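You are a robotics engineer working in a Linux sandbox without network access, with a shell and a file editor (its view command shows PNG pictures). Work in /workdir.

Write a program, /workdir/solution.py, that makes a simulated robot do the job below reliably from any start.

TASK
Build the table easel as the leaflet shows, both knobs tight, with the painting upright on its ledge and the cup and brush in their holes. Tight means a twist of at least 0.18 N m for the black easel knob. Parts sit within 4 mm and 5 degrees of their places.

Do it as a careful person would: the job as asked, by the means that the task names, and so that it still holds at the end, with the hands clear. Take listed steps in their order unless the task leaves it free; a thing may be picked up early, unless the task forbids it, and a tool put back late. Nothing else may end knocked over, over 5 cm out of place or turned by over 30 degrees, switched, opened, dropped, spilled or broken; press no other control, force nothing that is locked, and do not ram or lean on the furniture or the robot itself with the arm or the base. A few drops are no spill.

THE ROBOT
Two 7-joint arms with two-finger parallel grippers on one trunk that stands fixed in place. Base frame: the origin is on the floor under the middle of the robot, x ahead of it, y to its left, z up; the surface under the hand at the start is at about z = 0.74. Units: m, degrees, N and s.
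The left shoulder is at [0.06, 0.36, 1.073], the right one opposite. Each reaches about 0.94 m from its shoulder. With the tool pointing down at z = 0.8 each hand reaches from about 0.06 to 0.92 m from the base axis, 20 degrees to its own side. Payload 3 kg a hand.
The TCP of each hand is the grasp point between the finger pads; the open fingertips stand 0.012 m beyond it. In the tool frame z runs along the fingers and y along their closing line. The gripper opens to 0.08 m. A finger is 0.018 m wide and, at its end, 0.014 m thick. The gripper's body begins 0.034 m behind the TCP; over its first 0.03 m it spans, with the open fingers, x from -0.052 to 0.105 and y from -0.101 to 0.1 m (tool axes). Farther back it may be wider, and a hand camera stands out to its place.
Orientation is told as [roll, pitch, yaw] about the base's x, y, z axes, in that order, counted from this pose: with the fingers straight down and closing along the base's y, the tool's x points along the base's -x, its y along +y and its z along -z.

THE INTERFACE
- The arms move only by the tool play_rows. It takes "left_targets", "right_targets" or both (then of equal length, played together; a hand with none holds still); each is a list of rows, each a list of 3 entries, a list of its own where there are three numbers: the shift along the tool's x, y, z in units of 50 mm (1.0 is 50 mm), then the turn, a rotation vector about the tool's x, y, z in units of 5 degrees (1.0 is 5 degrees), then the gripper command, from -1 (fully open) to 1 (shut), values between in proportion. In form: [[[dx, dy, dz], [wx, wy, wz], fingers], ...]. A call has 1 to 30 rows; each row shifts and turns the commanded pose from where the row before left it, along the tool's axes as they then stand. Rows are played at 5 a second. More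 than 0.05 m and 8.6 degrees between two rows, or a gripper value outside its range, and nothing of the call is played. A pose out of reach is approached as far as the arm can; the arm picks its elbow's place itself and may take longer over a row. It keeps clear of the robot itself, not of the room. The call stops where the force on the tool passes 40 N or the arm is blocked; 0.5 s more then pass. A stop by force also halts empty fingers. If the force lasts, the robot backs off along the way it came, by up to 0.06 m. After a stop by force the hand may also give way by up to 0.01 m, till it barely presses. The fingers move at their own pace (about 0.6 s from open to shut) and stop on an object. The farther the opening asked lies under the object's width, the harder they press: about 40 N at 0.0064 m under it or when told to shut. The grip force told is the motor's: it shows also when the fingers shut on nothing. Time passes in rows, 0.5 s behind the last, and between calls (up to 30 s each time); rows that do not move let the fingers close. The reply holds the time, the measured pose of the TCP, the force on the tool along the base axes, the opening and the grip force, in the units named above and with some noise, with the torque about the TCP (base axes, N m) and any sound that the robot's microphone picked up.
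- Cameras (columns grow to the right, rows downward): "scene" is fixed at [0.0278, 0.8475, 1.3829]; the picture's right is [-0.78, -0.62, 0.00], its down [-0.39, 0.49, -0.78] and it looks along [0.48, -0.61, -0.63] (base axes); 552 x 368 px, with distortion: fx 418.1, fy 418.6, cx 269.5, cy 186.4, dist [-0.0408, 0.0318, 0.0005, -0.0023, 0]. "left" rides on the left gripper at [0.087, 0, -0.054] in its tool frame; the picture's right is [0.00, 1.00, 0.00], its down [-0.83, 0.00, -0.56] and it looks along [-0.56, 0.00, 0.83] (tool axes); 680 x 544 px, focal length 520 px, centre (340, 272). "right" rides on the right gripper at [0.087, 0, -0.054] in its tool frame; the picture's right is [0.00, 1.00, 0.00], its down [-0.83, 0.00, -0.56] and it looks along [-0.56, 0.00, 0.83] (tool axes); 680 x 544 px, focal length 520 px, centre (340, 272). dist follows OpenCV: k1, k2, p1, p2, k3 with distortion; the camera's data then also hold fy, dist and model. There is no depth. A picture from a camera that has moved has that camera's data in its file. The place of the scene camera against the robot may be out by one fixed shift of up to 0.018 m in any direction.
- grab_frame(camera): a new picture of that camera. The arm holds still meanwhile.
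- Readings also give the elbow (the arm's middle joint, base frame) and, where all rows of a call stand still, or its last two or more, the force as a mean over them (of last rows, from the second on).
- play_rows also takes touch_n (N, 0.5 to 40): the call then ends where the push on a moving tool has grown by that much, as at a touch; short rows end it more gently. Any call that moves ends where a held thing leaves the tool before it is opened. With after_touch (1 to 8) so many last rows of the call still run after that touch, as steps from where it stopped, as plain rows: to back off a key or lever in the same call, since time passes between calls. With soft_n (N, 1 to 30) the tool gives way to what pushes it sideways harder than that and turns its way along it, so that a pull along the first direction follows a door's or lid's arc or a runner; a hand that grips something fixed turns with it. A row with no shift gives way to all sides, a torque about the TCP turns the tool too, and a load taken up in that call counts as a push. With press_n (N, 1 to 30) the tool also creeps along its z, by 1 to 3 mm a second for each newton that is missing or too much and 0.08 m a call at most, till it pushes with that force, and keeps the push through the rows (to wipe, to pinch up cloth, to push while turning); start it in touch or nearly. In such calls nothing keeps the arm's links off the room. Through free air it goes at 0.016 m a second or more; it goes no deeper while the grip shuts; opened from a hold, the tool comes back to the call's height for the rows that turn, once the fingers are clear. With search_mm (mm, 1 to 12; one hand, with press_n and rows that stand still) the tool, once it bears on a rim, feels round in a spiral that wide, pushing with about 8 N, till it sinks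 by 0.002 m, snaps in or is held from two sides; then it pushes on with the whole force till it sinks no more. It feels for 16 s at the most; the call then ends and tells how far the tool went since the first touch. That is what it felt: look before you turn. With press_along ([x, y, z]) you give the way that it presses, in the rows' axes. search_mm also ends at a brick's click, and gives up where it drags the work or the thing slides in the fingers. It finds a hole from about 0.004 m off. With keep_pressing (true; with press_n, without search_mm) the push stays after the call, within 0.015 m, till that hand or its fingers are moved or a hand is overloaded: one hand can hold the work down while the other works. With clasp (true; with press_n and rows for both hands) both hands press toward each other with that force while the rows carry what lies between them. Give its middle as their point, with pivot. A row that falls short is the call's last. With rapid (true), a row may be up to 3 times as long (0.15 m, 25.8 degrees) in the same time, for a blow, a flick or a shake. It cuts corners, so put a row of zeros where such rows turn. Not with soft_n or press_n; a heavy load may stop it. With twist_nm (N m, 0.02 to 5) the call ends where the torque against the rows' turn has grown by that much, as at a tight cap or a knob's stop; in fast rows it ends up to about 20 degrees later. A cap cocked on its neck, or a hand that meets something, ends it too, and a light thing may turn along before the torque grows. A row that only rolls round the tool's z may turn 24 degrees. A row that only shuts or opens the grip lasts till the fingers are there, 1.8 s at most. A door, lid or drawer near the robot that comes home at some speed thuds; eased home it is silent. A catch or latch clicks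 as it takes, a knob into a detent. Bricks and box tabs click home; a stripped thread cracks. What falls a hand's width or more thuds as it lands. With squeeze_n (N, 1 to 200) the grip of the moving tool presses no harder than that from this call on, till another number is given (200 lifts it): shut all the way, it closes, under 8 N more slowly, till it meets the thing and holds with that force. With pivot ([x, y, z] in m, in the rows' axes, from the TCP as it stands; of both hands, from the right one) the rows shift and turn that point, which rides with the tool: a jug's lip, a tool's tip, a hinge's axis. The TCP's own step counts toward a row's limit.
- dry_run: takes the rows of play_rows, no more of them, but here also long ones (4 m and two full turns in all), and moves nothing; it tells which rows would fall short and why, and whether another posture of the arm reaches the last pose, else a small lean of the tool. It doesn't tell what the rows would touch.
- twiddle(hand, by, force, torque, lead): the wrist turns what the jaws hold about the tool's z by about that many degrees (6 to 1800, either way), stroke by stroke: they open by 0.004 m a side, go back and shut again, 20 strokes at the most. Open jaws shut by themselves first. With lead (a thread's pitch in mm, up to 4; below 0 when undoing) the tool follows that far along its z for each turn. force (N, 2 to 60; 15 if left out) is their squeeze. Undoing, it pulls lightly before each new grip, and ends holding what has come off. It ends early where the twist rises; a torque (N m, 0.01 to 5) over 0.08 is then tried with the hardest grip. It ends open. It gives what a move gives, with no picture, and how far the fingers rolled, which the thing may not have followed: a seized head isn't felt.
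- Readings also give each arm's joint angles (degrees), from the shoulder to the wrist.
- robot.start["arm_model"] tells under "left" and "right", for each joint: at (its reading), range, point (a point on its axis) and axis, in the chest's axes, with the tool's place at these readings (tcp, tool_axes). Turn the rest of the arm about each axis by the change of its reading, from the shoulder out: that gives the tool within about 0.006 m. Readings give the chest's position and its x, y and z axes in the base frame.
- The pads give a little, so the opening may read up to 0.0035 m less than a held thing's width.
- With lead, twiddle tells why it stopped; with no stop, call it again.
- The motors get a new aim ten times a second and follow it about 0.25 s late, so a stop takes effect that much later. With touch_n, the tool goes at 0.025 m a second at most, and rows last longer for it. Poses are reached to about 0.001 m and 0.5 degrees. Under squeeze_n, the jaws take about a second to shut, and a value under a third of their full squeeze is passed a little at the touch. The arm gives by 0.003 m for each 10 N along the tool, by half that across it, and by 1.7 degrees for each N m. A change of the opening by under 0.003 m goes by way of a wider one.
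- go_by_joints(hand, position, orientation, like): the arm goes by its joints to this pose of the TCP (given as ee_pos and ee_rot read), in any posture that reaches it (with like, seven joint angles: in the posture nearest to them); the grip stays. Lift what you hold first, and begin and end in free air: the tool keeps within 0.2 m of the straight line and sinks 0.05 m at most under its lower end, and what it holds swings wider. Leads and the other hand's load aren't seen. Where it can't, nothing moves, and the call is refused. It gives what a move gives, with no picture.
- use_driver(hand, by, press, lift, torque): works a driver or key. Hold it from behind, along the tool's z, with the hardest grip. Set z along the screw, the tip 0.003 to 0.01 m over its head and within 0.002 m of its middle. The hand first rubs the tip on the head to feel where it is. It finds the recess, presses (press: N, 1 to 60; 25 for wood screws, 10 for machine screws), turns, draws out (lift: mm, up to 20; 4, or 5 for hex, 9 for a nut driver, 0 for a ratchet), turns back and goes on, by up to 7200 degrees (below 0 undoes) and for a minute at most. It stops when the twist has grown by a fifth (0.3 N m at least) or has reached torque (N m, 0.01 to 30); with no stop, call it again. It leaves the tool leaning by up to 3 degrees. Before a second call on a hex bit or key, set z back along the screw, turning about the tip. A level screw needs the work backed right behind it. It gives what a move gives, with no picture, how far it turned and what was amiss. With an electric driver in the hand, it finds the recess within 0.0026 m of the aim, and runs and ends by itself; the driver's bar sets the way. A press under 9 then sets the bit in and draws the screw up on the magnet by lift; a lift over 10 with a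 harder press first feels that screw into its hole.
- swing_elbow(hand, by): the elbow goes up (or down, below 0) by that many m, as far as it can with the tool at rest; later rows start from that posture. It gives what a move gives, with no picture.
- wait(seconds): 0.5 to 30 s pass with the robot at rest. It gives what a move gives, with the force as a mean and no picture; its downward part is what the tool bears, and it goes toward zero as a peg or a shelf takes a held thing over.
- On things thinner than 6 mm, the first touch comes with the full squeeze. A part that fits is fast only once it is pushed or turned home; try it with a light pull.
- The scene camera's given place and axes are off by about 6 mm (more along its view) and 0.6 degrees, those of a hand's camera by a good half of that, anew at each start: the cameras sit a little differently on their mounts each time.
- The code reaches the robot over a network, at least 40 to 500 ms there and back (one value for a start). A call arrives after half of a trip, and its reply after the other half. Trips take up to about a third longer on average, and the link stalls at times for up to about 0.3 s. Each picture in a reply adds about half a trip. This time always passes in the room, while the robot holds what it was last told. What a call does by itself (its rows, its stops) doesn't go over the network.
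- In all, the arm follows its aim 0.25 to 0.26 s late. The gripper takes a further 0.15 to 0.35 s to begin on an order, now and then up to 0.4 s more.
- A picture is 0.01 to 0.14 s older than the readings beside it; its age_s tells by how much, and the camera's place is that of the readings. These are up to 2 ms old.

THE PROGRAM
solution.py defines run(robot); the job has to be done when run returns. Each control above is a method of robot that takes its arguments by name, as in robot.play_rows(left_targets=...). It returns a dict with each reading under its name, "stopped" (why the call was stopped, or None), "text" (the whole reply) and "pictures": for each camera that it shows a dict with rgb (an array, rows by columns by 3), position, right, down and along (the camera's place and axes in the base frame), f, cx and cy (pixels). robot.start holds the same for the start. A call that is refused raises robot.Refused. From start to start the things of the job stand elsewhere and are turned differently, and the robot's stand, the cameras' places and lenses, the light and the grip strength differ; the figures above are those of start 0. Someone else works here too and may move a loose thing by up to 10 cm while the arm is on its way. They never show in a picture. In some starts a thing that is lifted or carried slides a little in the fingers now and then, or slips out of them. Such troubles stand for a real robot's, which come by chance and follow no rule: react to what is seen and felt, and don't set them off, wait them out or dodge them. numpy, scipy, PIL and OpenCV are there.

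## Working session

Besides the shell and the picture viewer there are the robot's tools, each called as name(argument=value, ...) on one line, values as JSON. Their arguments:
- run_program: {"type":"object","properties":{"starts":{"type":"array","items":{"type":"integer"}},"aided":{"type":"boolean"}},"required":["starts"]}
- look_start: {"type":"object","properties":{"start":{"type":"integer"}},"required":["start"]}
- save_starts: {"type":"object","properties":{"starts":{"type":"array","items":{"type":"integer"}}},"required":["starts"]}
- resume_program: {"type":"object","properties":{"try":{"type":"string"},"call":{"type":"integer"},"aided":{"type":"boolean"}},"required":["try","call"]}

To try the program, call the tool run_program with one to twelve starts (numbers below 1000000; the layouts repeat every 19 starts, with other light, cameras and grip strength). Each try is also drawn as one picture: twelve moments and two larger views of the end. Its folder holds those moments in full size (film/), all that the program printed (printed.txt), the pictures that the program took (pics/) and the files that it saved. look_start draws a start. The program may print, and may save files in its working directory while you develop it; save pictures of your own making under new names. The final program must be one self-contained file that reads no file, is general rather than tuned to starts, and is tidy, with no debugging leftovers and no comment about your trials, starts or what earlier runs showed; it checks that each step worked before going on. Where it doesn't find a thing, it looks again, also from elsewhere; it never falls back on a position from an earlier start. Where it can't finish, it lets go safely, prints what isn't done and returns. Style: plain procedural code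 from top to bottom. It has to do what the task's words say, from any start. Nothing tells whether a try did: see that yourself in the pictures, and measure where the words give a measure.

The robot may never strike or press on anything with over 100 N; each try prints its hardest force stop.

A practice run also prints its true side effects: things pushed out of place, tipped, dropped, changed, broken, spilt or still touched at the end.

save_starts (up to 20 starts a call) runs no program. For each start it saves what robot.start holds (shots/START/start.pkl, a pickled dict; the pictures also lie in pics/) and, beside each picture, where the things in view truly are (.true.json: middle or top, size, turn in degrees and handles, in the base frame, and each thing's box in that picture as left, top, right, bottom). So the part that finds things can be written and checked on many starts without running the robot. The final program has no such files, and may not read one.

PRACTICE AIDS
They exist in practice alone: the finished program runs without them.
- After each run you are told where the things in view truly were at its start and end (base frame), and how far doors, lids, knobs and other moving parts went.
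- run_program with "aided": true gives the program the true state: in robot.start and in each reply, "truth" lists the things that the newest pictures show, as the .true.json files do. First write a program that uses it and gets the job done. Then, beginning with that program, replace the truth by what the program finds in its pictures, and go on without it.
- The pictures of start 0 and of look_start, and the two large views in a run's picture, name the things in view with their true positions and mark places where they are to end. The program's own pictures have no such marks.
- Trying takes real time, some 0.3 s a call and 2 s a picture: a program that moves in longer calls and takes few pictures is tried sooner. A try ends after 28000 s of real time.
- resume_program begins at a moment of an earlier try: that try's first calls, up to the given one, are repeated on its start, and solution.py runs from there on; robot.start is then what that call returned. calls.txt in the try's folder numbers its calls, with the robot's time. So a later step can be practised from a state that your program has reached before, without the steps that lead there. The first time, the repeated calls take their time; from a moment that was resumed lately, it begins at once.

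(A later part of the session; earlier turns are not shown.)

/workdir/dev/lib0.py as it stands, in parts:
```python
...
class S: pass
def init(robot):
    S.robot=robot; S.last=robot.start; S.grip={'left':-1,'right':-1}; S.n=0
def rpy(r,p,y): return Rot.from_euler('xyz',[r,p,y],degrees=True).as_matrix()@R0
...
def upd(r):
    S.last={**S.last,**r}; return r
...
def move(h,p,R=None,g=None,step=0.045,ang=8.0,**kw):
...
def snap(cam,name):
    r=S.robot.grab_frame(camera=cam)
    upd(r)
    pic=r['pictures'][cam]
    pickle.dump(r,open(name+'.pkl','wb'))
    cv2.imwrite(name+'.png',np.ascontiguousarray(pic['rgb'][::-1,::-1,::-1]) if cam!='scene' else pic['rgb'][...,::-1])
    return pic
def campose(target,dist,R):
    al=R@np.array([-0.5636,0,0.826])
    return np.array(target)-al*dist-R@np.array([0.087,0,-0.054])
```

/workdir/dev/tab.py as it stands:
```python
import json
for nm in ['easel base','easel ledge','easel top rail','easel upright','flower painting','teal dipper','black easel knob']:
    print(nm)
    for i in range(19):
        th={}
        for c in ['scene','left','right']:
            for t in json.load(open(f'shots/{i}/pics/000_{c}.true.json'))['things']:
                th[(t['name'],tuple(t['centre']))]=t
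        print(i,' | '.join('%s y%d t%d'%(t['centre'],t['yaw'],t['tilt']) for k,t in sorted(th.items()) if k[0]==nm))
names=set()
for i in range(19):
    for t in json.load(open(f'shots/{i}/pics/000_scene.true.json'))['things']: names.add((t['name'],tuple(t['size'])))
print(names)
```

run_program(starts=[0])

```text
start 0: the program ran to its end; ended at 89 s after 85 calls; force stops 0; side effects: none; picture: runs/005_start0/film.png
truly, at the start (base frame, m): easel base middle [0.592, 0.234, 0.753], turned -89.0 degrees; easel upright middle [0.518, 0.648, 0.762], turned -1.0 degrees; easel brace middle [0.555, -0.13, 0.77], turned -90.0 degrees; red ledge peg middle [0.474, 0.026, 0.753], turned 0.0 degrees; easel upright middle [0.515, 0.596, 0.762], turned -1.0 degrees; easel brace middle [0.555, -0.175, 0.77], turned -90.0 degrees; red ledge peg middle [0.474, -0.056, 0.753], turned -180.0 degrees; easel ledge middle [0.607, 0.501, 0.768], turned -178.0 degrees; easel slat middle [0.53, -0.015, 0.765], turned -90.0 degrees; easel slat middle [0.575, -0.015, 0.765], turned -90.0 degrees; easel slat middle [0.62, -0.015, 0.765], turned -90.0 degrees; easel top rail middle [0.503, 0.428, 0.758], turned -3.0 degrees; flower painting middle [0.67, -0.015, 0.821], turned -90.0 degrees; teal dipper middle [0.466, -0.174, 0.763], turned -108.0 degrees; purple brush middle [0.66, -0.16, 0.823], turned -90.0 degrees; black easel knob middle [0.344, -0.06, 0.747], turned 90.0 degrees
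truly, at the end (base frame, m): easel base middle [0.592, 0.234, 0.753], turned -89.0 degrees; easel upright middle [0.518, 0.648, 0.762], turned -1.0 degrees; easel brace middle [0.555, -0.13, 0.77], turned -90.0 degrees; red ledge peg middle [0.474, 0.026, 0.753], turned 0.0 degrees; easel upright middle [0.515, 0.596, 0.762], turned -1.0 degrees; easel brace middle [0.555, -0.175, 0.77], turned -90.0 degrees; easel ledge middle [0.607, 0.501, 0.768], turned -178.0 degrees; easel slat middle [0.53, -0.015, 0.765], turned -90.0 degrees; easel slat middle [0.575, -0.015, 0.765], turned -90.0 degrees; easel slat middle [0.62, -0.015, 0.765], turned -90.0 degrees; easel top rail middle [0.503, 0.428, 0.758], turned -3.0 degrees; flower painting middle [0.67, -0.015, 0.821], turned -90.0 degrees; purple brush middle [0.66, -0.16, 0.823], turned -90.0 degrees; black easel knob middle [0.344, -0.06, 0.747], turned 90.0 degrees; black easel knob middle [0.424, 0.181, 0.747], turned -51.0 degrees; small parts board middle [0.535, -0.06, 0.754], turned -90.0 degrees
base_top [0.6334 0.234  0.9424] [0.6338 0.2341 0.9415] [-0.5, 34.3, -0.4] [5.1, 36.5, 6.6, 83.2, 2.9, 94.2, 10.7]
base_l [0.6714 0.32   0.8324] [0.6706 0.3218 0.8324] [0.0, 34.5, 0.2] [0.7, 50.6, 3.2, 75.2, -0.3, 88.7, 3.8]
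base_r [0.6714 0.15   0.8324] [0.6708 0.1495 0.8314] [-0.3, 34.2, 0.2] [11.7, 57.5, 7.1, 63.4, 4.0, 92.2, 16.4]
base_obl [0.6268 0.32   0.8442] [0.6283 0.3202 0.8468] [0.0, 0.2, -0.1] [2.4, 23.6, 1.6, 123.0, -1.2, 33.7, 4.7]
ledge_top [0.6484 0.48   0.9724] [0.6488 0.4794 0.9714] [0.6, 34.4, 0.4] [-6.4, 37.7, -4.1, 76.5, -3.8, 99.7, -9.8]
ledge_end [0.5067 0.5    0.8407] [0.5069 0.5027 0.8403] [0.2, -14.7, -0.1] [-11.4, 12.3, -1.0, 149.2, 38.2, 5.1, -50.1]
ledge_end2 [0.5714 0.5    0.8324] [0.5715 0.4985 0.8322] [-0.2, 33.9, 0.1] [4.5, 37.2, -19.4, 102.5, 3.9, 75.2, -16.6]
up_top [0.5584 0.622  0.9584] [0.559  0.6214 0.9591] [-0.2, 34.3, 0.1] [-3.2, 31.0, -24.0, 93.2, -2.8, 89.2, -26.6]
up_a [0.5014 0.622  0.8384] [0.4989 0.6217 0.8376] [0.1, 34.2, -0.2] [-3.0, 33.5, -24.5, 110.3, -2.2, 69.5, -26.5]
up_b [0.6214 0.622  0.8384] [0.621  0.6237 0.8385] [0.1, 34.3, -0.3] [-6.9, 51.4, -20.2, 76.8, 2.0, 85.6, -25.3]
up_side [0.517  0.5414 0.8814] [0.5157 0.5448 0.883 ] [0.1, -10.0, 90.1] [13.1, 9.9, -33.1, 141.4, -8.8, 27.3, 78.3]
up_end [0.6    0.6387 0.8384] [0.5613 0.5958 0.9702] [0.2, -10.0, -170.5] [39.8, 98.6, -108.6, 109.0, 83.1, 115.6, 118.6]
tray_top [ 0.6014 -0.07    1.0763] [ 0.6006 -0.0708  1.0742] [0.0, 34.4, -0.1] [15.9, 35.8, 11.1, 65.8, 8.8, 109.8, 27.6]
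peg_top [ 0.5154 -0.015   0.8194] [ 0.5152 -0.0148  0.8197] [0.0, 34.4, -0.1] [21.2, 41.5, 12.4, 96.0, 10.1, 72.9, 27.2]
peg_obl [ 0.4573 -0.015   0.8294] [ 0.4584 -0.0144  0.8304] [0.0, -10.3, 0.1] [44.1, 19.7, -3.6, 136.3, -19.0, 17.1, 58.5]
brace_top [ 0.5654 -0.15    0.8475] [ 0.564  -0.1484  0.8472] [-0.1, 10.2, 0.0] [27.7, 23.9, -5.8, 120.5, 8.6, 45.6, 15.6]
brace_side [ 0.555  -0.2047  0.8424] [ 0.5562 -0.2042  0.8426] [0.0, -20.1, 90.1] [-6.7, 19.1, 21.6, 135.0, 30.4, 25.4, -104.0]
cup [ 0.4628 -0.174   0.8482] [ 0.4627 -0.1749  0.8471] [-0.1, -0.2, 0.1] [31.3, 8.3, -6.2, 148.5, 1.8, 23.2, 23.4]
knob [ 0.3465 -0.06    0.8199] [ 0.3474 -0.0619  0.8185] [0.1, 0.1, -0.1] [38.3, 10.2, 6.9, 153.1, -3.6, 16.8, 48.7]
paint [ 0.5003 -0.08    0.9657] [ 0.5008 -0.0791  0.9654] [0.0, -20.0, 0.4] [29.5, -0.6, 3.2, 141.7, -26.5, 24.1, 55.3]
```

```bash
cd /workdir; cat > dev/tile.py <<'E'
import sys,cv2,numpy as np
# tile.py out cols scale files...
out=sys.argv[1];cols=int(sys.argv[2]);sc=float(sys.argv[3]);fs=sys.argv[4:]
a=[]
for f in fs:
    im=cv2.imread(f); 
    if im is None: print('missing',f); continue
    if a: im=cv2.resize(im,a[0].shape[1::-1],interpolation=cv2.INTER_CUBIC if sc>=1 else cv2.INTER_AREA)
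    else: im=cv2.resize(im,None,fx=sc,fy=sc,interpolation=cv2.INTER_CUBIC if sc>=1 else cv2.INTER_AREA)
    cv2.putText(im,f.split('/')[-1][:-4],(4,im.shape[0]-6),0,0.5,(0,255,255),1)
    a.append(im)
while len(a)%cols: a.append(a[0]*0)
cv2.imwrite(out,np.vstack([np.hstack(a[i:i+cols]) for i in range(0,len(a),cols)]))
E
cd runs/005_start0; python3 ../../dev/tile.py ../../dev/a.png 2 1.1 base_top.png base_l.png base_r.png base_obl.png;  python3 ../../dev/tile.py ../../dev/b.png 2 1.1 ledge_top.png ledge_end.png ledge_end2.png up_top.png; python3 ../../dev/tile.py ../../dev/c.png 2 1.1 up_a.png up_b.png up_side.png tray_top.png; python3 ../../dev/tile.py ../../dev/d.png 3 0.95 peg_top.png peg_obl.png brace_top.png brace_side.png knob.png paint.png
```

```text
(no output)
```

View /workdir/dev/a.png

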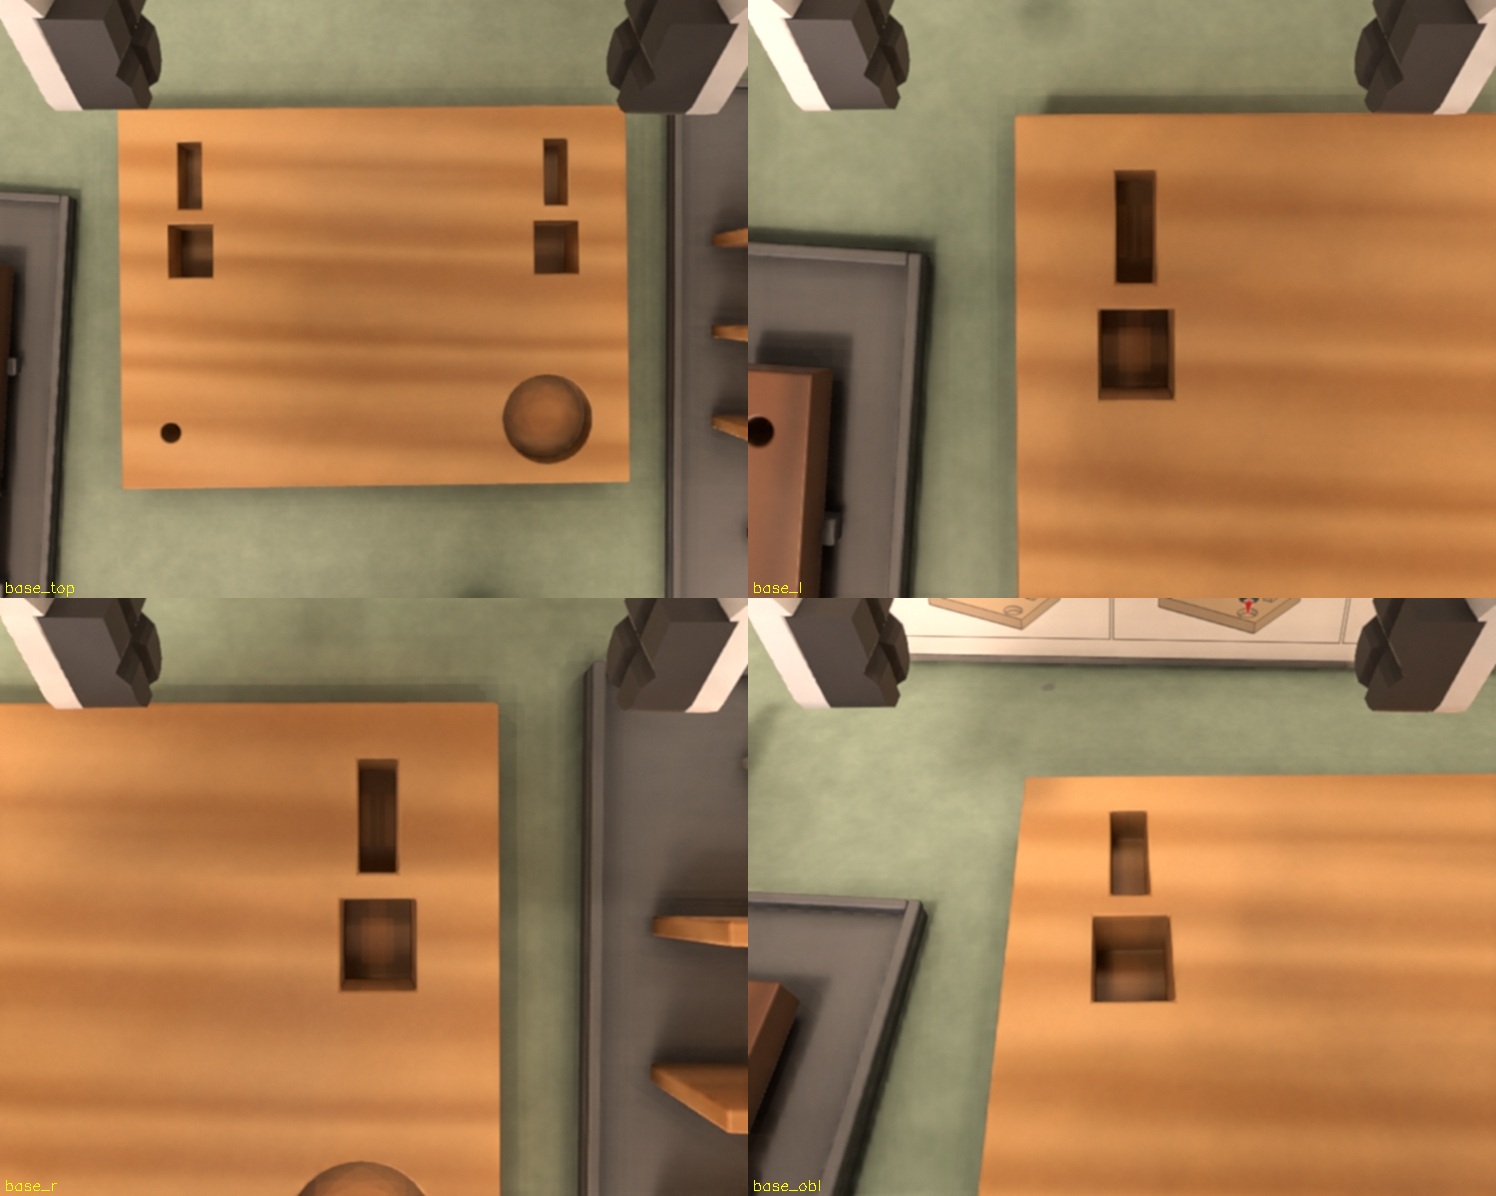

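View /workdir/dev/b.png

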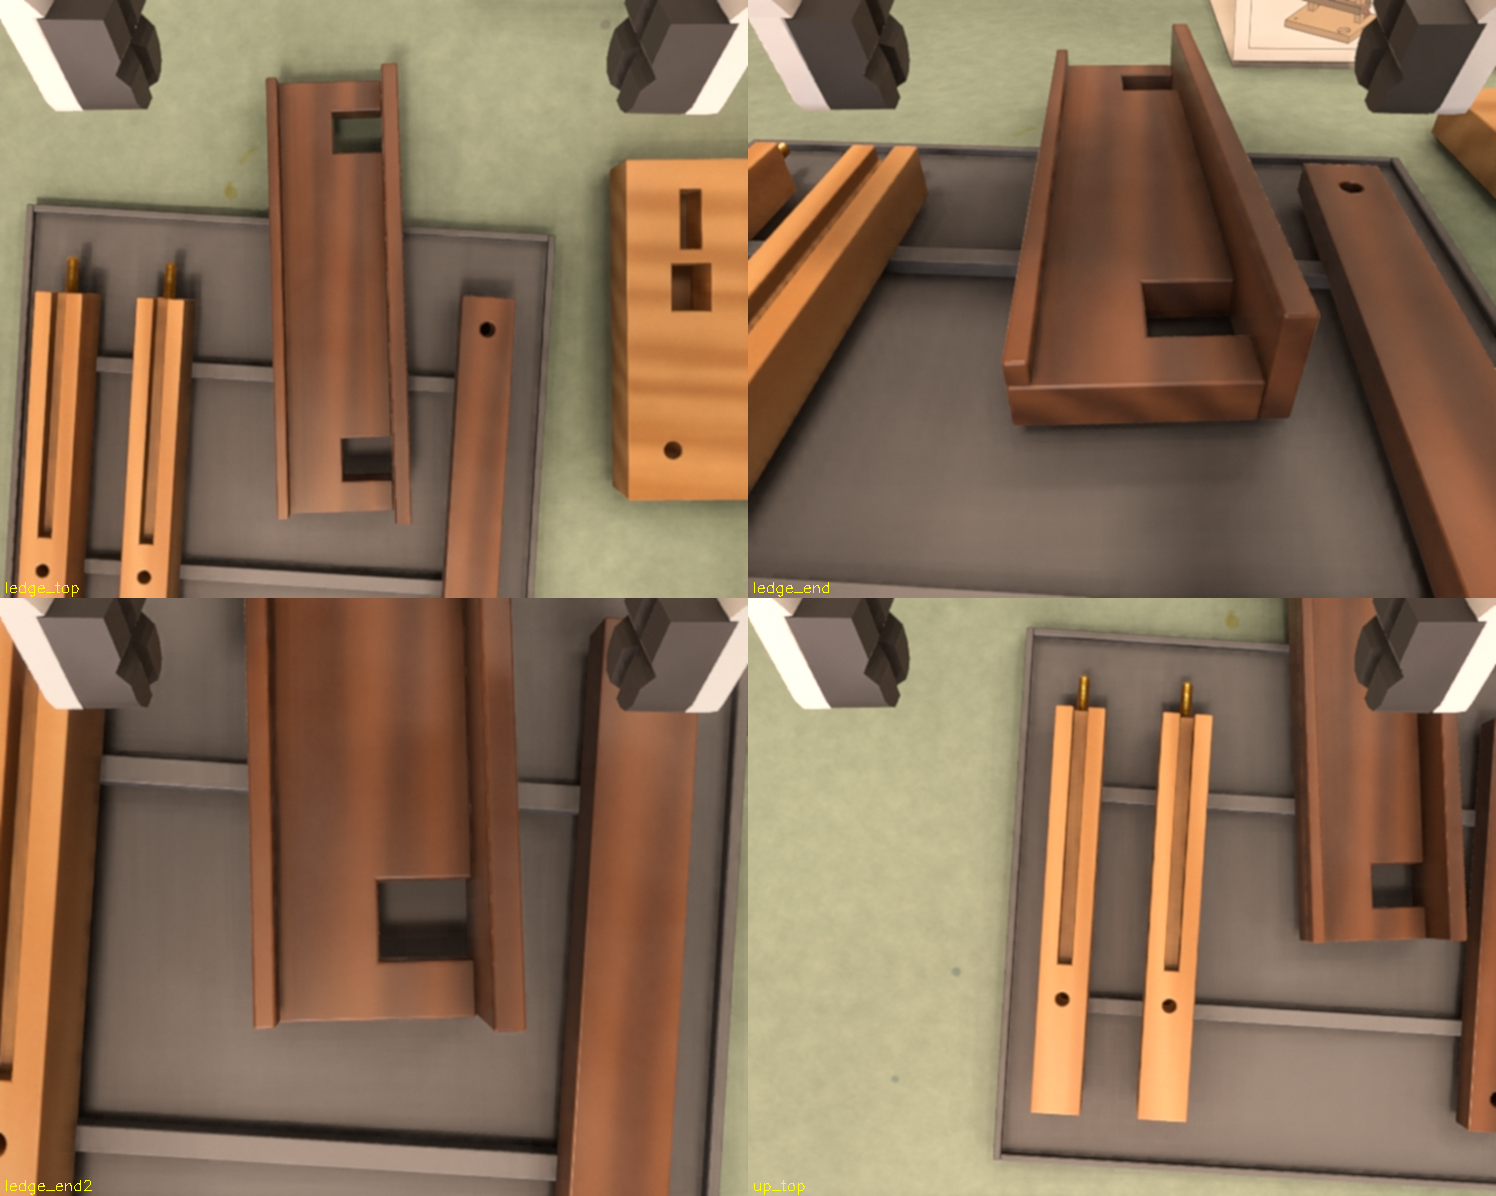

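View /workdir/dev/c.png

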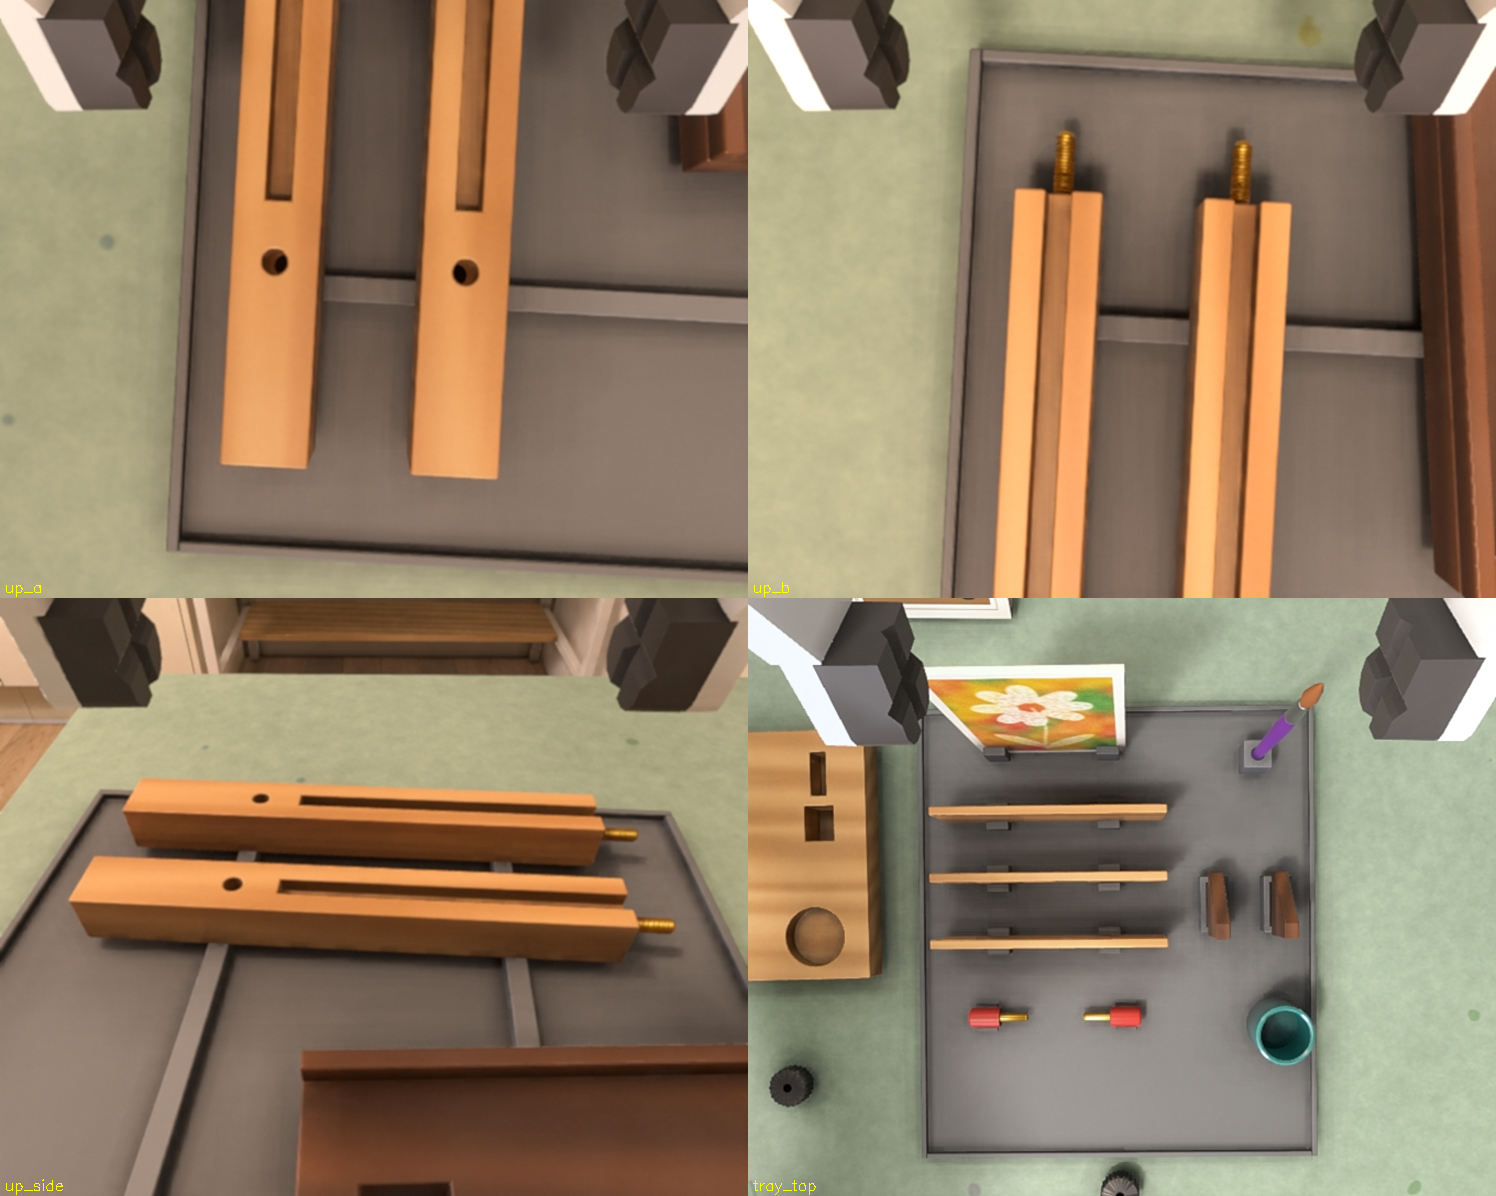

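View /workdir/dev/d.png

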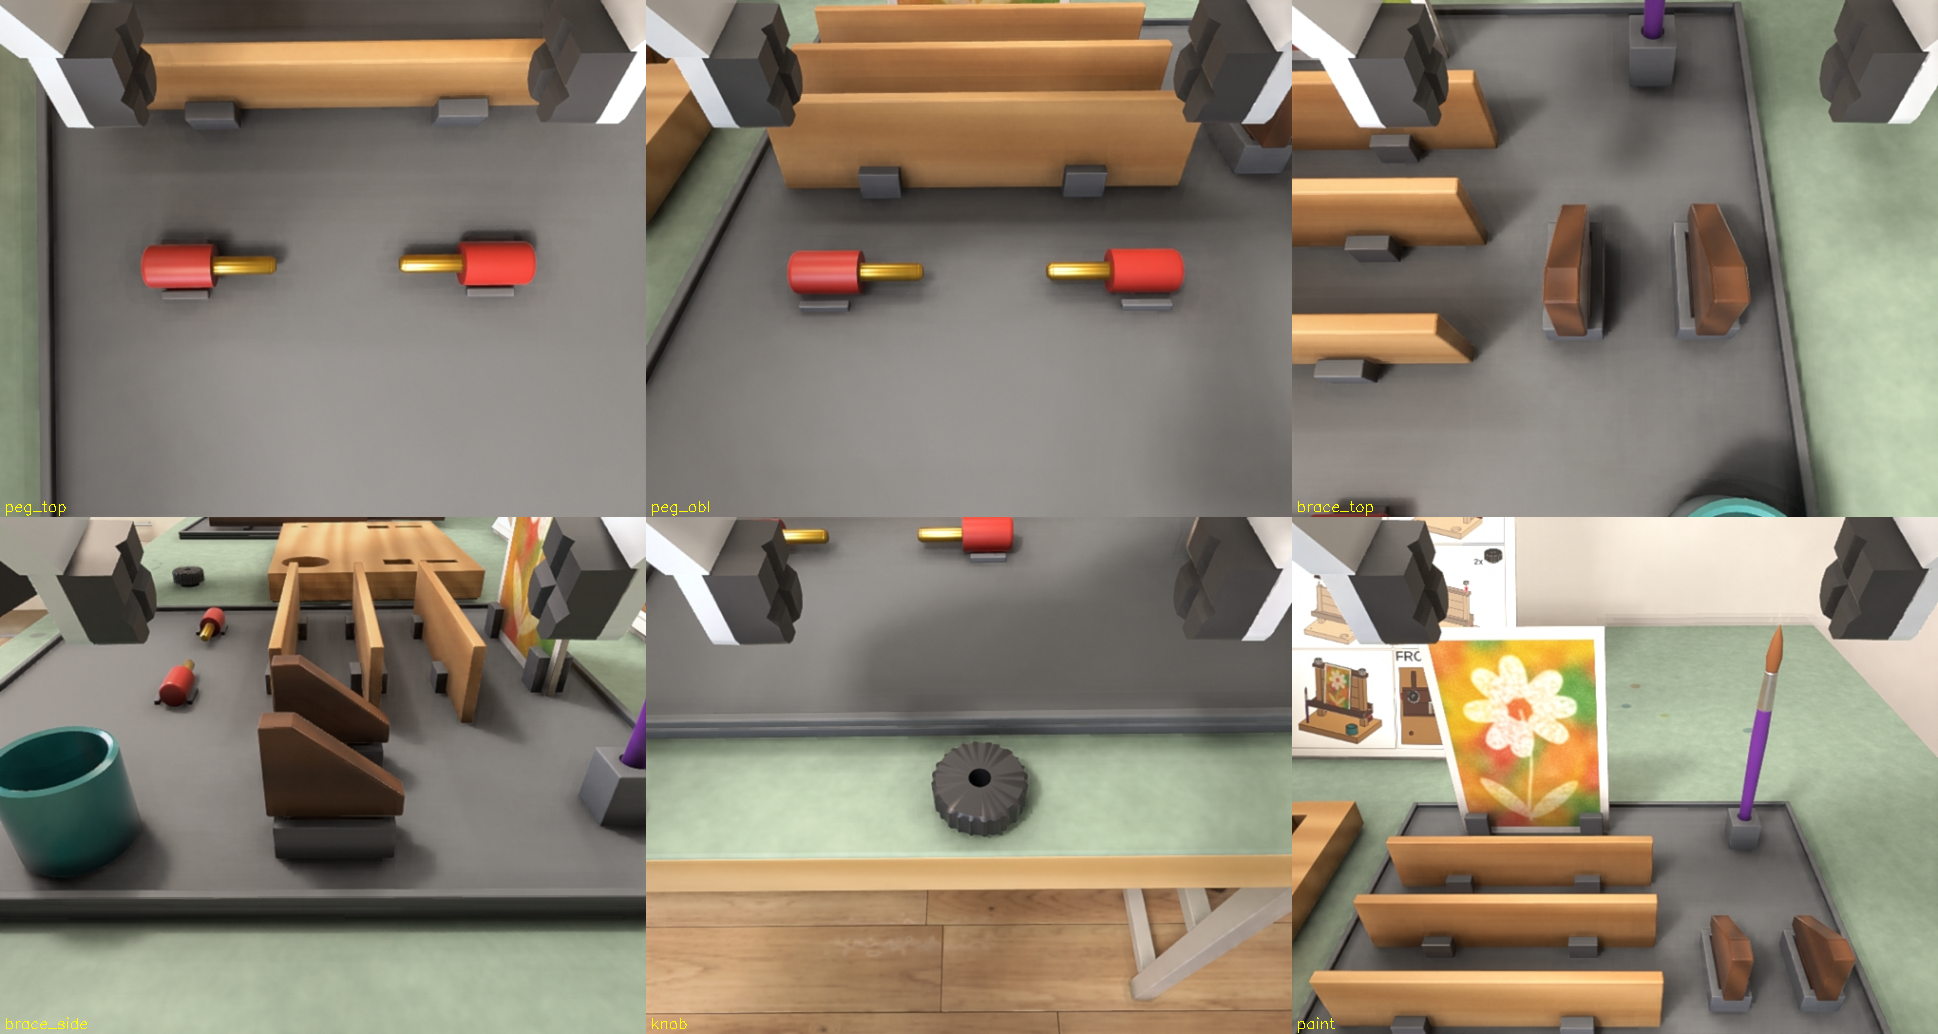

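```bash
cd /workdir; ls -l --time-style=full-iso runs/005_start0 | awk '{print $7,$9}' | sort | sed -n '2p;3p;$p'
cat > solution.py <<'E'
import sys,os,time
sys.path.insert(0,'/workdir/dev')
from lib0 import *
def run(robot):
    init(robot)
    h='left'
    Z=[[0,0,0],[0,0,0],-1]
    def show(tag): print(tag,S.last['clock'],S.last['left_ee_pos'],S.last['left_ee_rot'],S.last['left_wrist_force'])
    show('start')
    for d in [(1,0,0),(0,0,0),(0,0,0),(-1,0,0),(0,0,0),(0.02,0,0),(0.02,0,0),(0.02,0,0),(-0.02,0,0),(-0.02,0,0),(-0.02,0,0),(0,0.004,0),(0,0.004,0),(0,0.004,0),(0,0.004,0),(0,0.004,0),(0,0,1),(0,0,0),(0,0,-1),(0,0,0)]:
        r=upd(robot.play_rows(left_targets=[[list(d),[0,0,0],-1]])); show(d)
    print(r['text']); print(r.keys())
    upd(robot.wait(seconds=2)); show('wait')
    print(robot.dry_run(left_targets=[[[-12,0,0],[0,0,0],-1]]))
    # view the left hand with the right camera
    move('left',[0.5,0.10,1.0],rpy(0,0,0))
    R=rpy(0,-45,90); move('right',campose([0.48,0.10,1.08],0.42,R),R); snap('right','h0')
    move('left',[0.5,0.10,1.0],rpy(0,0,80)); snap('right','h1')
    move('left',[0.5,0.10,1.0],rpy(0,0,0))
    move('left',[0.5,0.10,1.0],rpy(0,0,-90)); snap('right','h2')
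    move('left',[0.5,0.10,1.0],rpy(0,0,-180+1)); snap('right','h3')
    move('left',[0.5,0.10,1.0],rpy(0,0,-90));move('left',[0.5,0.3,1.05],rpy(0,0,0))
    move('left',[0.45,0.83,1.0],rpy(0,0,0))
    for a,x in [(0,.45),(30,.42),(45,.40),(55,.40),(65,.39),(75,.38),(0,.45),(-20,.55),(-30,.58),(-45,.62),(-60,.66)]:
        R=rpy(0,a,0)
        move(h,[x,0.83,0.87],R)
        move(h,[x,0.83,0.775 if -15<a<70 else 0.83])
        r=move(h,[x,0.83,0.735],step=0.005,touch_n=2)
        print(a,r['stopped'],S.last['left_ee_pos'],S.last['left_ee_rot'],S.last['left_wrist_force'],S.last['left_wrist_torque'],S.last['left_joint angles'])
        move(h,[x,0.83,0.87])
    print(r['text'])
E
```

```text
00:00:00.000000000 calls.txt
00:00:00.000000000 film.png
07:54:46.815528895 film
```

run_program(starts=[0])

```text
start 0: the program ran to its end; ended at 111 s after 79 calls; force stops 1, the hardest at 40 N; side effects: none; picture: runs/006_start0/film.png
truly, at the start (base frame, m): easel base middle [0.592, 0.234, 0.753], turned -89.0 degrees; easel upright middle [0.518, 0.648, 0.762], turned -1.0 degrees; easel brace middle [0.555, -0.13, 0.77], turned -90.0 degrees; red ledge peg middle [0.474, 0.026, 0.753], turned 0.0 degrees; easel upright middle [0.515, 0.596, 0.762], turned -1.0 degrees; easel brace middle [0.555, -0.175, 0.77], turned -90.0 degrees; red ledge peg middle [0.474, -0.056, 0.753], turned -180.0 degrees; easel ledge middle [0.607, 0.501, 0.768], turned -178.0 degrees; easel slat middle [0.53, -0.015, 0.765], turned -90.0 degrees; easel slat middle [0.575, -0.015, 0.765], turned -90.0 degrees; easel slat middle [0.62, -0.015, 0.765], turned -90.0 degrees; easel top rail middle [0.503, 0.428, 0.758], turned -3.0 degrees; flower painting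 middle [0.67, -0.015, 0.821], turned -90.0 degrees; teal dipper middle [0.466, -0.174, 0.763], turned -108.0 degrees; purple brush middle [0.66, -0.16, 0.823], turned -90.0 degrees; black easel knob middle [0.344, -0.06, 0.747], turned 90.0 degrees
truly, at the end (base frame, m): easel base middle [0.592, 0.234, 0.753], turned -89.0 degrees; easel upright middle [0.518, 0.648, 0.762], turned -1.0 degrees; red ledge peg middle [0.474, 0.026, 0.753], turned 0.0 degrees; easel upright middle [0.515, 0.596, 0.762], turned -1.0 degrees; easel ledge middle [0.607, 0.501, 0.768], turned -178.0 degrees; easel slat middle [0.53, -0.015, 0.765], turned -90.0 degrees; easel slat middle [0.575, -0.015, 0.765], turned -90.0 degrees; easel slat middle [0.62, -0.015, 0.765], turned -90.0 degrees; easel top rail middle [0.503, 0.428, 0.758], turned -3.0 degrees; flower painting middle [0.67, -0.015, 0.821], turned -90.0 degrees; black easel knob middle [0.424, 0.181, 0.747], turned -51.0 degrees; long parts board middle [0.509, 0.536, 0.746], turned -93.0 degrees
as far along as the tool got [0.5477, 0.8292, 0.7548] [-0.2, -20.0, 0.2] [0.3, -0.1, 0.4] [0.02, -0.01, -0.02] [-48.5, 46.7, 5.2, 102.9, 33.1, 19.3, -75.6]
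STOP stopped in row 17 (left hand): the force on the tool changed by as much as was asked; the commanded pose now lies on the row's line, as far along as the tool got
-30 stopped in row 17 (left hand): the force on the tool changed by as much as was asked; the commanded pose now lies on the row's line, as far along as the tool got [0.5809, 0.8307, 0.7549] [-0.2, -30.1, 0.1] [0.5, -0.4, -0.3] [-0.03, -0.01, -0.02] [-55.8, 50.6, 15.7, 99.1, 43.4, 14.5, -88.5]
STOP stopped in row 13 (left hand): the force on the tool changed by as much as was asked; the commanded pose now lies on the row's line, as far along as the tool got
-45 stopped in row 13 (left hand): the force on the tool changed by as much as was asked; the commanded pose now lies on the row's line, as far along as the tool got [0.6227, 0.8292, 0.7727] [-0.2, -44.9, -0.2] [0.7, -0.8, 0.1] [0.03, 0.03, 0.01] [-67.1, 57.0, 32.5, 93.9, 58.7, 10.3, -111.3]
STOP stopped in row 8 (left hand): the force on the tool changed by as much as was asked; the commanded pose now lies on the row's line, as far along as the tool got
-60 stopped in row 8 (left hand): the force on the tool changed by as much as was asked; the commanded pose now lies on the row's line, as far along as the tool got [0.6621, 0.8295, 0.7994] [0.1, -59.8, 0.0] [-0.3, -0.2, 0.7] [-0.02, 0.1, 0.03] [-76.4, 66.4, 48.4, 87.8, 71.4, 9.2, -134.3]
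clock: 109.8
left_ee_pos: [0.6621, 0.8295, 0.7994]
left_ee_rot: [0.1, -59.8, 0.0]
left_wrist_force: [-0.3, -0.2, 0.7]
left_wrist_torque: [-0.02, 0.1, 0.03]
left_grip_width: 0.0799
left_gripper_force: 0.0
left_joint angles: [-76.4, 66.4, 48.4, 87.8, 71.4, 9.2, -134.3]
left_elbow: [0.1927, 0.6517, 1.1476]
right_ee_pos: [0.4805, -0.2152, 1.18]
right_ee_rot: [0.0, -45.0, 89.9]
right_wrist_force: [0.5, 0.2, -0.1]
right_wrist_torque: [-0.03, 0.0, 0.01]
right_grip_width: 0.08
right_gripper_force: 0.1
right_joint angles: [27.0, -26.4, -20.8, 135.4, 38.8, 67.8, -96.9]
right_elbow: [0.0095, -0.4189, 1.3911]
left joints allow a turn about the tool's z of: [180.0, -250.0]
chest position: [0.0, -0.0, 1.073]
chest axes: [[1.0, 0.0, 0.0], [0.0, 1.0, 0.0], [0.0, 0.0, 1.0]]
stops so far: 1, the hardest at 40 N
stopped in row 8 (left hand): the force on the tool changed by as much as was asked; the commanded pose now lies on the row's line, as far along as the tool got
```

```bash
cd /workdir; grep -v '^STOP stopped in row.*as much as' runs/006_start0/printed.txt | sed 's/: the force on the tool changed by as much as was asked; the commanded pose now lies on the row.s line, as far along as the tool got//' | head -75 | cut -c1-900; cd runs/006_start0;  python3 ../../dev/tile.py ../../dev/a.png 2 1.1 h0.png h1.png h2.png h3.png
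```

```text
start 0.0 [0.4534, 0.2715, 1.0505] [0.0, 0.0, 0.0] [0.4, -0.1, 0.6]
(1, 0, 0) 1.3 [0.4031, 0.2725, 1.0508] [0.0, 0.0, 0.1] [0.8, -0.5, -0.2]
(0, 0, 0) 2.1 [0.4031, 0.2725, 1.0508] [0.0, 0.0, 0.1] [0.2, 0.1, 0.0]
(0, 0, 0) 2.8 [0.4031, 0.2725, 1.0509] [0.0, 0.0, 0.1] [0.6, 0.4, 0.9]
(-1, 0, 0) 3.6 [0.4534, 0.2729, 1.0512] [0.0, 0.1, 0.1] [-0.2, 0.1, 0.1]
(0, 0, 0) 4.3 [0.4533, 0.273, 1.0507] [0.0, 0.0, 0.0] [-0.4, -0.3, 0.3]
(0.02, 0, 0) 5.1 [0.4526, 0.2726, 1.0509] [0.0, 0.0, 0.0] [-0.6, 0.2, 0.4]
(0.02, 0, 0) 5.9 [0.4515, 0.272, 1.0496] [0.0, 0.0, 0.0] [1.0, -0.3, -0.8]
(0.02, 0, 0) 6.7 [0.4505, 0.2719, 1.0496] [0.0, 0.0, 0.0] [0.4, 0.4, -0.7]
(-0.02, 0, 0) 7.4 [0.4506, 0.2719, 1.0496] [0.0, 0.0, 0.0] [-0.5, -0.2, -0.5]
(-0.02, 0, 0) 8.2 [0.4519, 0.272, 1.0511] [0.0, 0.0, 0.0] [0.1, -0.1, -0.3]
(-0.02, 0, 0) 8.9 [0.4526, 0.2711, 1.0511] [0.0, 0.0, 0.0] [0.4, 0.0, 0.2]
(0, 0.004, 0) 9.7 [0.4534, 0.2717, 1.0507] [0.0, 0.0, 0.0] [0.0, -0.1, -0.3]
(0, 0.004, 0) 10.5 [0.4534, 0.2717, 1.0507] [0.0, 0.0, 0.0] [0.8, -0.3, -0.5]
(0, 0.004, 0) 11.2 [0.4534, 0.2716, 1.0507] [0.0, 0.0, 0.0] [0.2, 0.5, -0.6]
(0, 0.004, 0) 12.0 [0.4542, 0.2724, 1.0509] [0.0, 0.0, 0.1] [-0.4, 0.1, 0.5]
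(0, 0.004, 0) 12.8 [0.4542, 0.2724, 1.0509] [0.0, 0.0, 0.0] [0.3, 0.4, -0.1]
(0, 0, 1) 13.5 [0.4532, 0.273, 1.0033] [0.0, 0.1, 0.1] [0.6, -0.9, 1.1]
(0, 0, 0) 14.3 [0.4534, 0.2729, 1.0028] [0.0, 0.0, 0.0] [0.1, -0.2, 1.0]
(0, 0, -1) 15.1 [0.4535, 0.2711, 1.0514] [0.0, -0.1, 0.0] [0.2, 0.8, 0.5]
(0, 0, 0) 15.8 [0.4533, 0.2712, 1.0511] [0.0, 0.0, 0.0] [0.7, 0.5, -0.6]
clock: 15.8
left_ee_pos: [0.4533, 0.2712, 1.0511]
left_ee_rot: [0.0, 0.0, 0.0]
left_wrist_force: [0.7, 0.5, -0.6]
left_mean force: [0.16, 0.1, -0.06]
left_wrist_torque: [0.02, 0.05, -0.02]
left_grip_width: 0.0799
left_gripper_force: 0.1
left_joint angles: [5.3, -24.1, 7.1, 146.5, 3.4, 57.5, 10.0]
left_elbow: [0.0043, 0.3564, 1.3949]
right_ee_pos: [0.5741, -0.2374, 1.0765]
right_ee_rot: [0.0, 0.0, 0.0]
right_wrist_force: [-0.2, -0.8, -0.1]
right_mean force: [0.59, 0.22, 0.05]
right_wrist_torque: [0.0, 0.02, 0.0]
right_grip_width: 0.08
right_gripper_force: 0.2
right_joint angles: [8.4, -3.5, 4.9, 121.8, 0.3, 61.7, 13.1]
right_elbow: [0.1221, -0.344, 1.394]
left joints allow a turn about the tool's z of: [270.0, -150.0]
chest position: [0.0, -0.0, 1.073]
chest axes: [[1.0, 0.0, 0.0], [0.0, 1.0, 0.0], [0.0, 0.0, 1.0]]
dict_keys(['stopped', 'text', 'clock', 'left_ee_pos', 'left_ee_rot', 'left_wrist_force', 'left_mean force', 'left_wrist_torque', 'left_grip_width', 'left_gripper_force', 'left_joint angles', 'left_elbow', 'right_ee_pos', 'right_ee_rot', 'right_wrist_force', 'right_mean force', 'right_wrist_torque', 'right_grip_width', 'right_gripper_force', 'right_joint angles', 'right_elbow', "left joints allow a turn about the tool's z of", 'chest position', 'chest axes', 'pictures'])
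wait 18.4 [0.4533, 0.2712, 1.051] [0.0, 0.0, 0.0] [-0.5, 0.3, 0.3]
{'stopped': None, 'text': 'left hand would fall short: row 1 (row 1: the arm is stretched; short by 0.216 m and 0.0 degrees; no clear posture reaches the last pose from here)', 'left hand would fall short': 'row 1 (row 1: the arm is stretched; short by 0.216 m and 0.0 degrees; no clear posture reaches the last pose from here)', 'pictures': {}}
STOP stopped in row 7 (left hand): the force on the tool passed its limit at 40 N (the readings are from after the stop); the commanded pose is now the measured one
0 stopped in row 7 (left hand): the force on the tool passed its limit at 40 N (the readings are from after the stop); the commanded pose is now the measured one [0.4513, 0.8297, 0.7521] [-0.3, -0.2, -0.3] [0.0, -0.7, 0.8] [-0.06, 0.02, 0.0] [-35.9, 42.1, -13.8, 110.3, 19.4, 29.9, -63.4]
30 stopped in row 6 (left hand) [0.4216, 0.8303, 0.7549] [-0.3, 29.8, 0.0] [0.8, -0.6, -0.5] [0.0, 0.02, 0.01] [-26.2, 49.9, -23.5, 97.0, -3.2, 57.6, -43.0]
45 stopped in row 6 (left hand) [0.4022, 0.8288, 0.755] [0.1, 45.5, -0.1] [0.1, -0.8, 0.9] [-0.02, 0.0, 0.01] [-24.0, 56.3, -25.1, 88.8, -10.4, 72.2, -39.0]
55 stopped in row 6 (left hand) [0.4007, 0.8304, 0.7566] [-0.2, 54.8, 0.1] [0.3, -0.2, 0.0] [0.01, -0.02, 0.0] [-23.9, 62.2, -25.3, 80.0, -13.2, 83.2, -38.3]
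65 stopped in row 3 (left hand) [0.3893, 0.8308, 0.7678] [0.2, 64.8, 0.3] [0.2, 1.2, 0.5] [-0.01, -0.08, -0.04] [-23.3, 66.5, -26.1, 74.2, -17.1, 92.9, -38.5]
75 stopped in row 13 (left hand) [0.3791, 0.8298, 0.7784] [0.3, 74.9, 0.4] [-0.4, -1.1, -0.2] [-0.01, -0.02, 0.0] [-22.8, 71.6, -27.2, 68.2, -20.9, 102.4, -40.0]
0 stopped in row 7 (left hand) [0.4493, 0.829, 0.7524] [0.1, 0.1, -0.4] [0.3, 0.9, -0.1] [0.0, 0.0, -0.04] [-39.6, 41.2, -10.2, 111.1, 13.7, 28.8, -59.7]
-20 stopped in row 18 (left hand) [0.5477, 0.8292, 0.7548] [-0.2, -20.0, 0.2] [0.3, -0.1, 0.4] [0.02, -0.01, -0.02] [-48.5, 46.7, 5.2, 102.9, 33.1, 19.3, -75.6]
-30 stopped in row 17 (left hand) [0.5809, 0.8307, 0.7549] [-0.2, -30.1, 0.1] [0.5, -0.4, -0.3] [-0.03, -0.01, -0.02] [-55.8, 50.6, 15.7, 99.1, 43.4, 14.5, -88.5]
-45 stopped in row 13 (left hand) [0.6227, 0.8292, 0.7727] [-0.2, -44.9, -0.2] [0.7, -0.8, 0.1] [0.03, 0.03, 0.01] [-67.1, 57.0, 32.5, 93.9, 58.7, 10.3, -111.3]
-60 stopped in row 8 (left hand) [0.6621, 0.8295, 0.7994] [0.1, -59.8, 0.0] [-0.3, -0.2, 0.7] [-0.02, 0.1, 0.03] [-76.4, 66.4, 48.4, 87.8, 71.4, 9.2, -134.3]
clock: 109.8
left_ee_pos: [0.6621, 0.8295, 0.7994]
left_ee_rot: [0.1, -59.8, 0.0]
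left_wrist_force: [-0.3, -0.2, 0.7]
left_wrist_torque: [-0.02, 0.1, 0.03]
left_grip_width: 0.0799
left_gripper_force: 0.0
left_joint angles: [-76.4, 66.4, 48.4, 87.8, 71.4, 9.2, -134.3]
left_elbow: [0.1927, 0.6517, 1.1476]
right_ee_pos: [0.4805, -0.2152, 1.18]
right_ee_rot: [0.0, -45.0, 89.9]
right_wrist_force: [0.5, 0.2, -0.1]
right_wrist_torque: [-0.03, 0.0, 0.01]
right_grip_width: 0.08
right_gripper_force: 0.1
right_joint angles: [27.0, -26.4, -20.8, 135.4, 38.8, 67.8, -96.9]
right_elbow: [0.0095, -0.4189, 1.3911]
```

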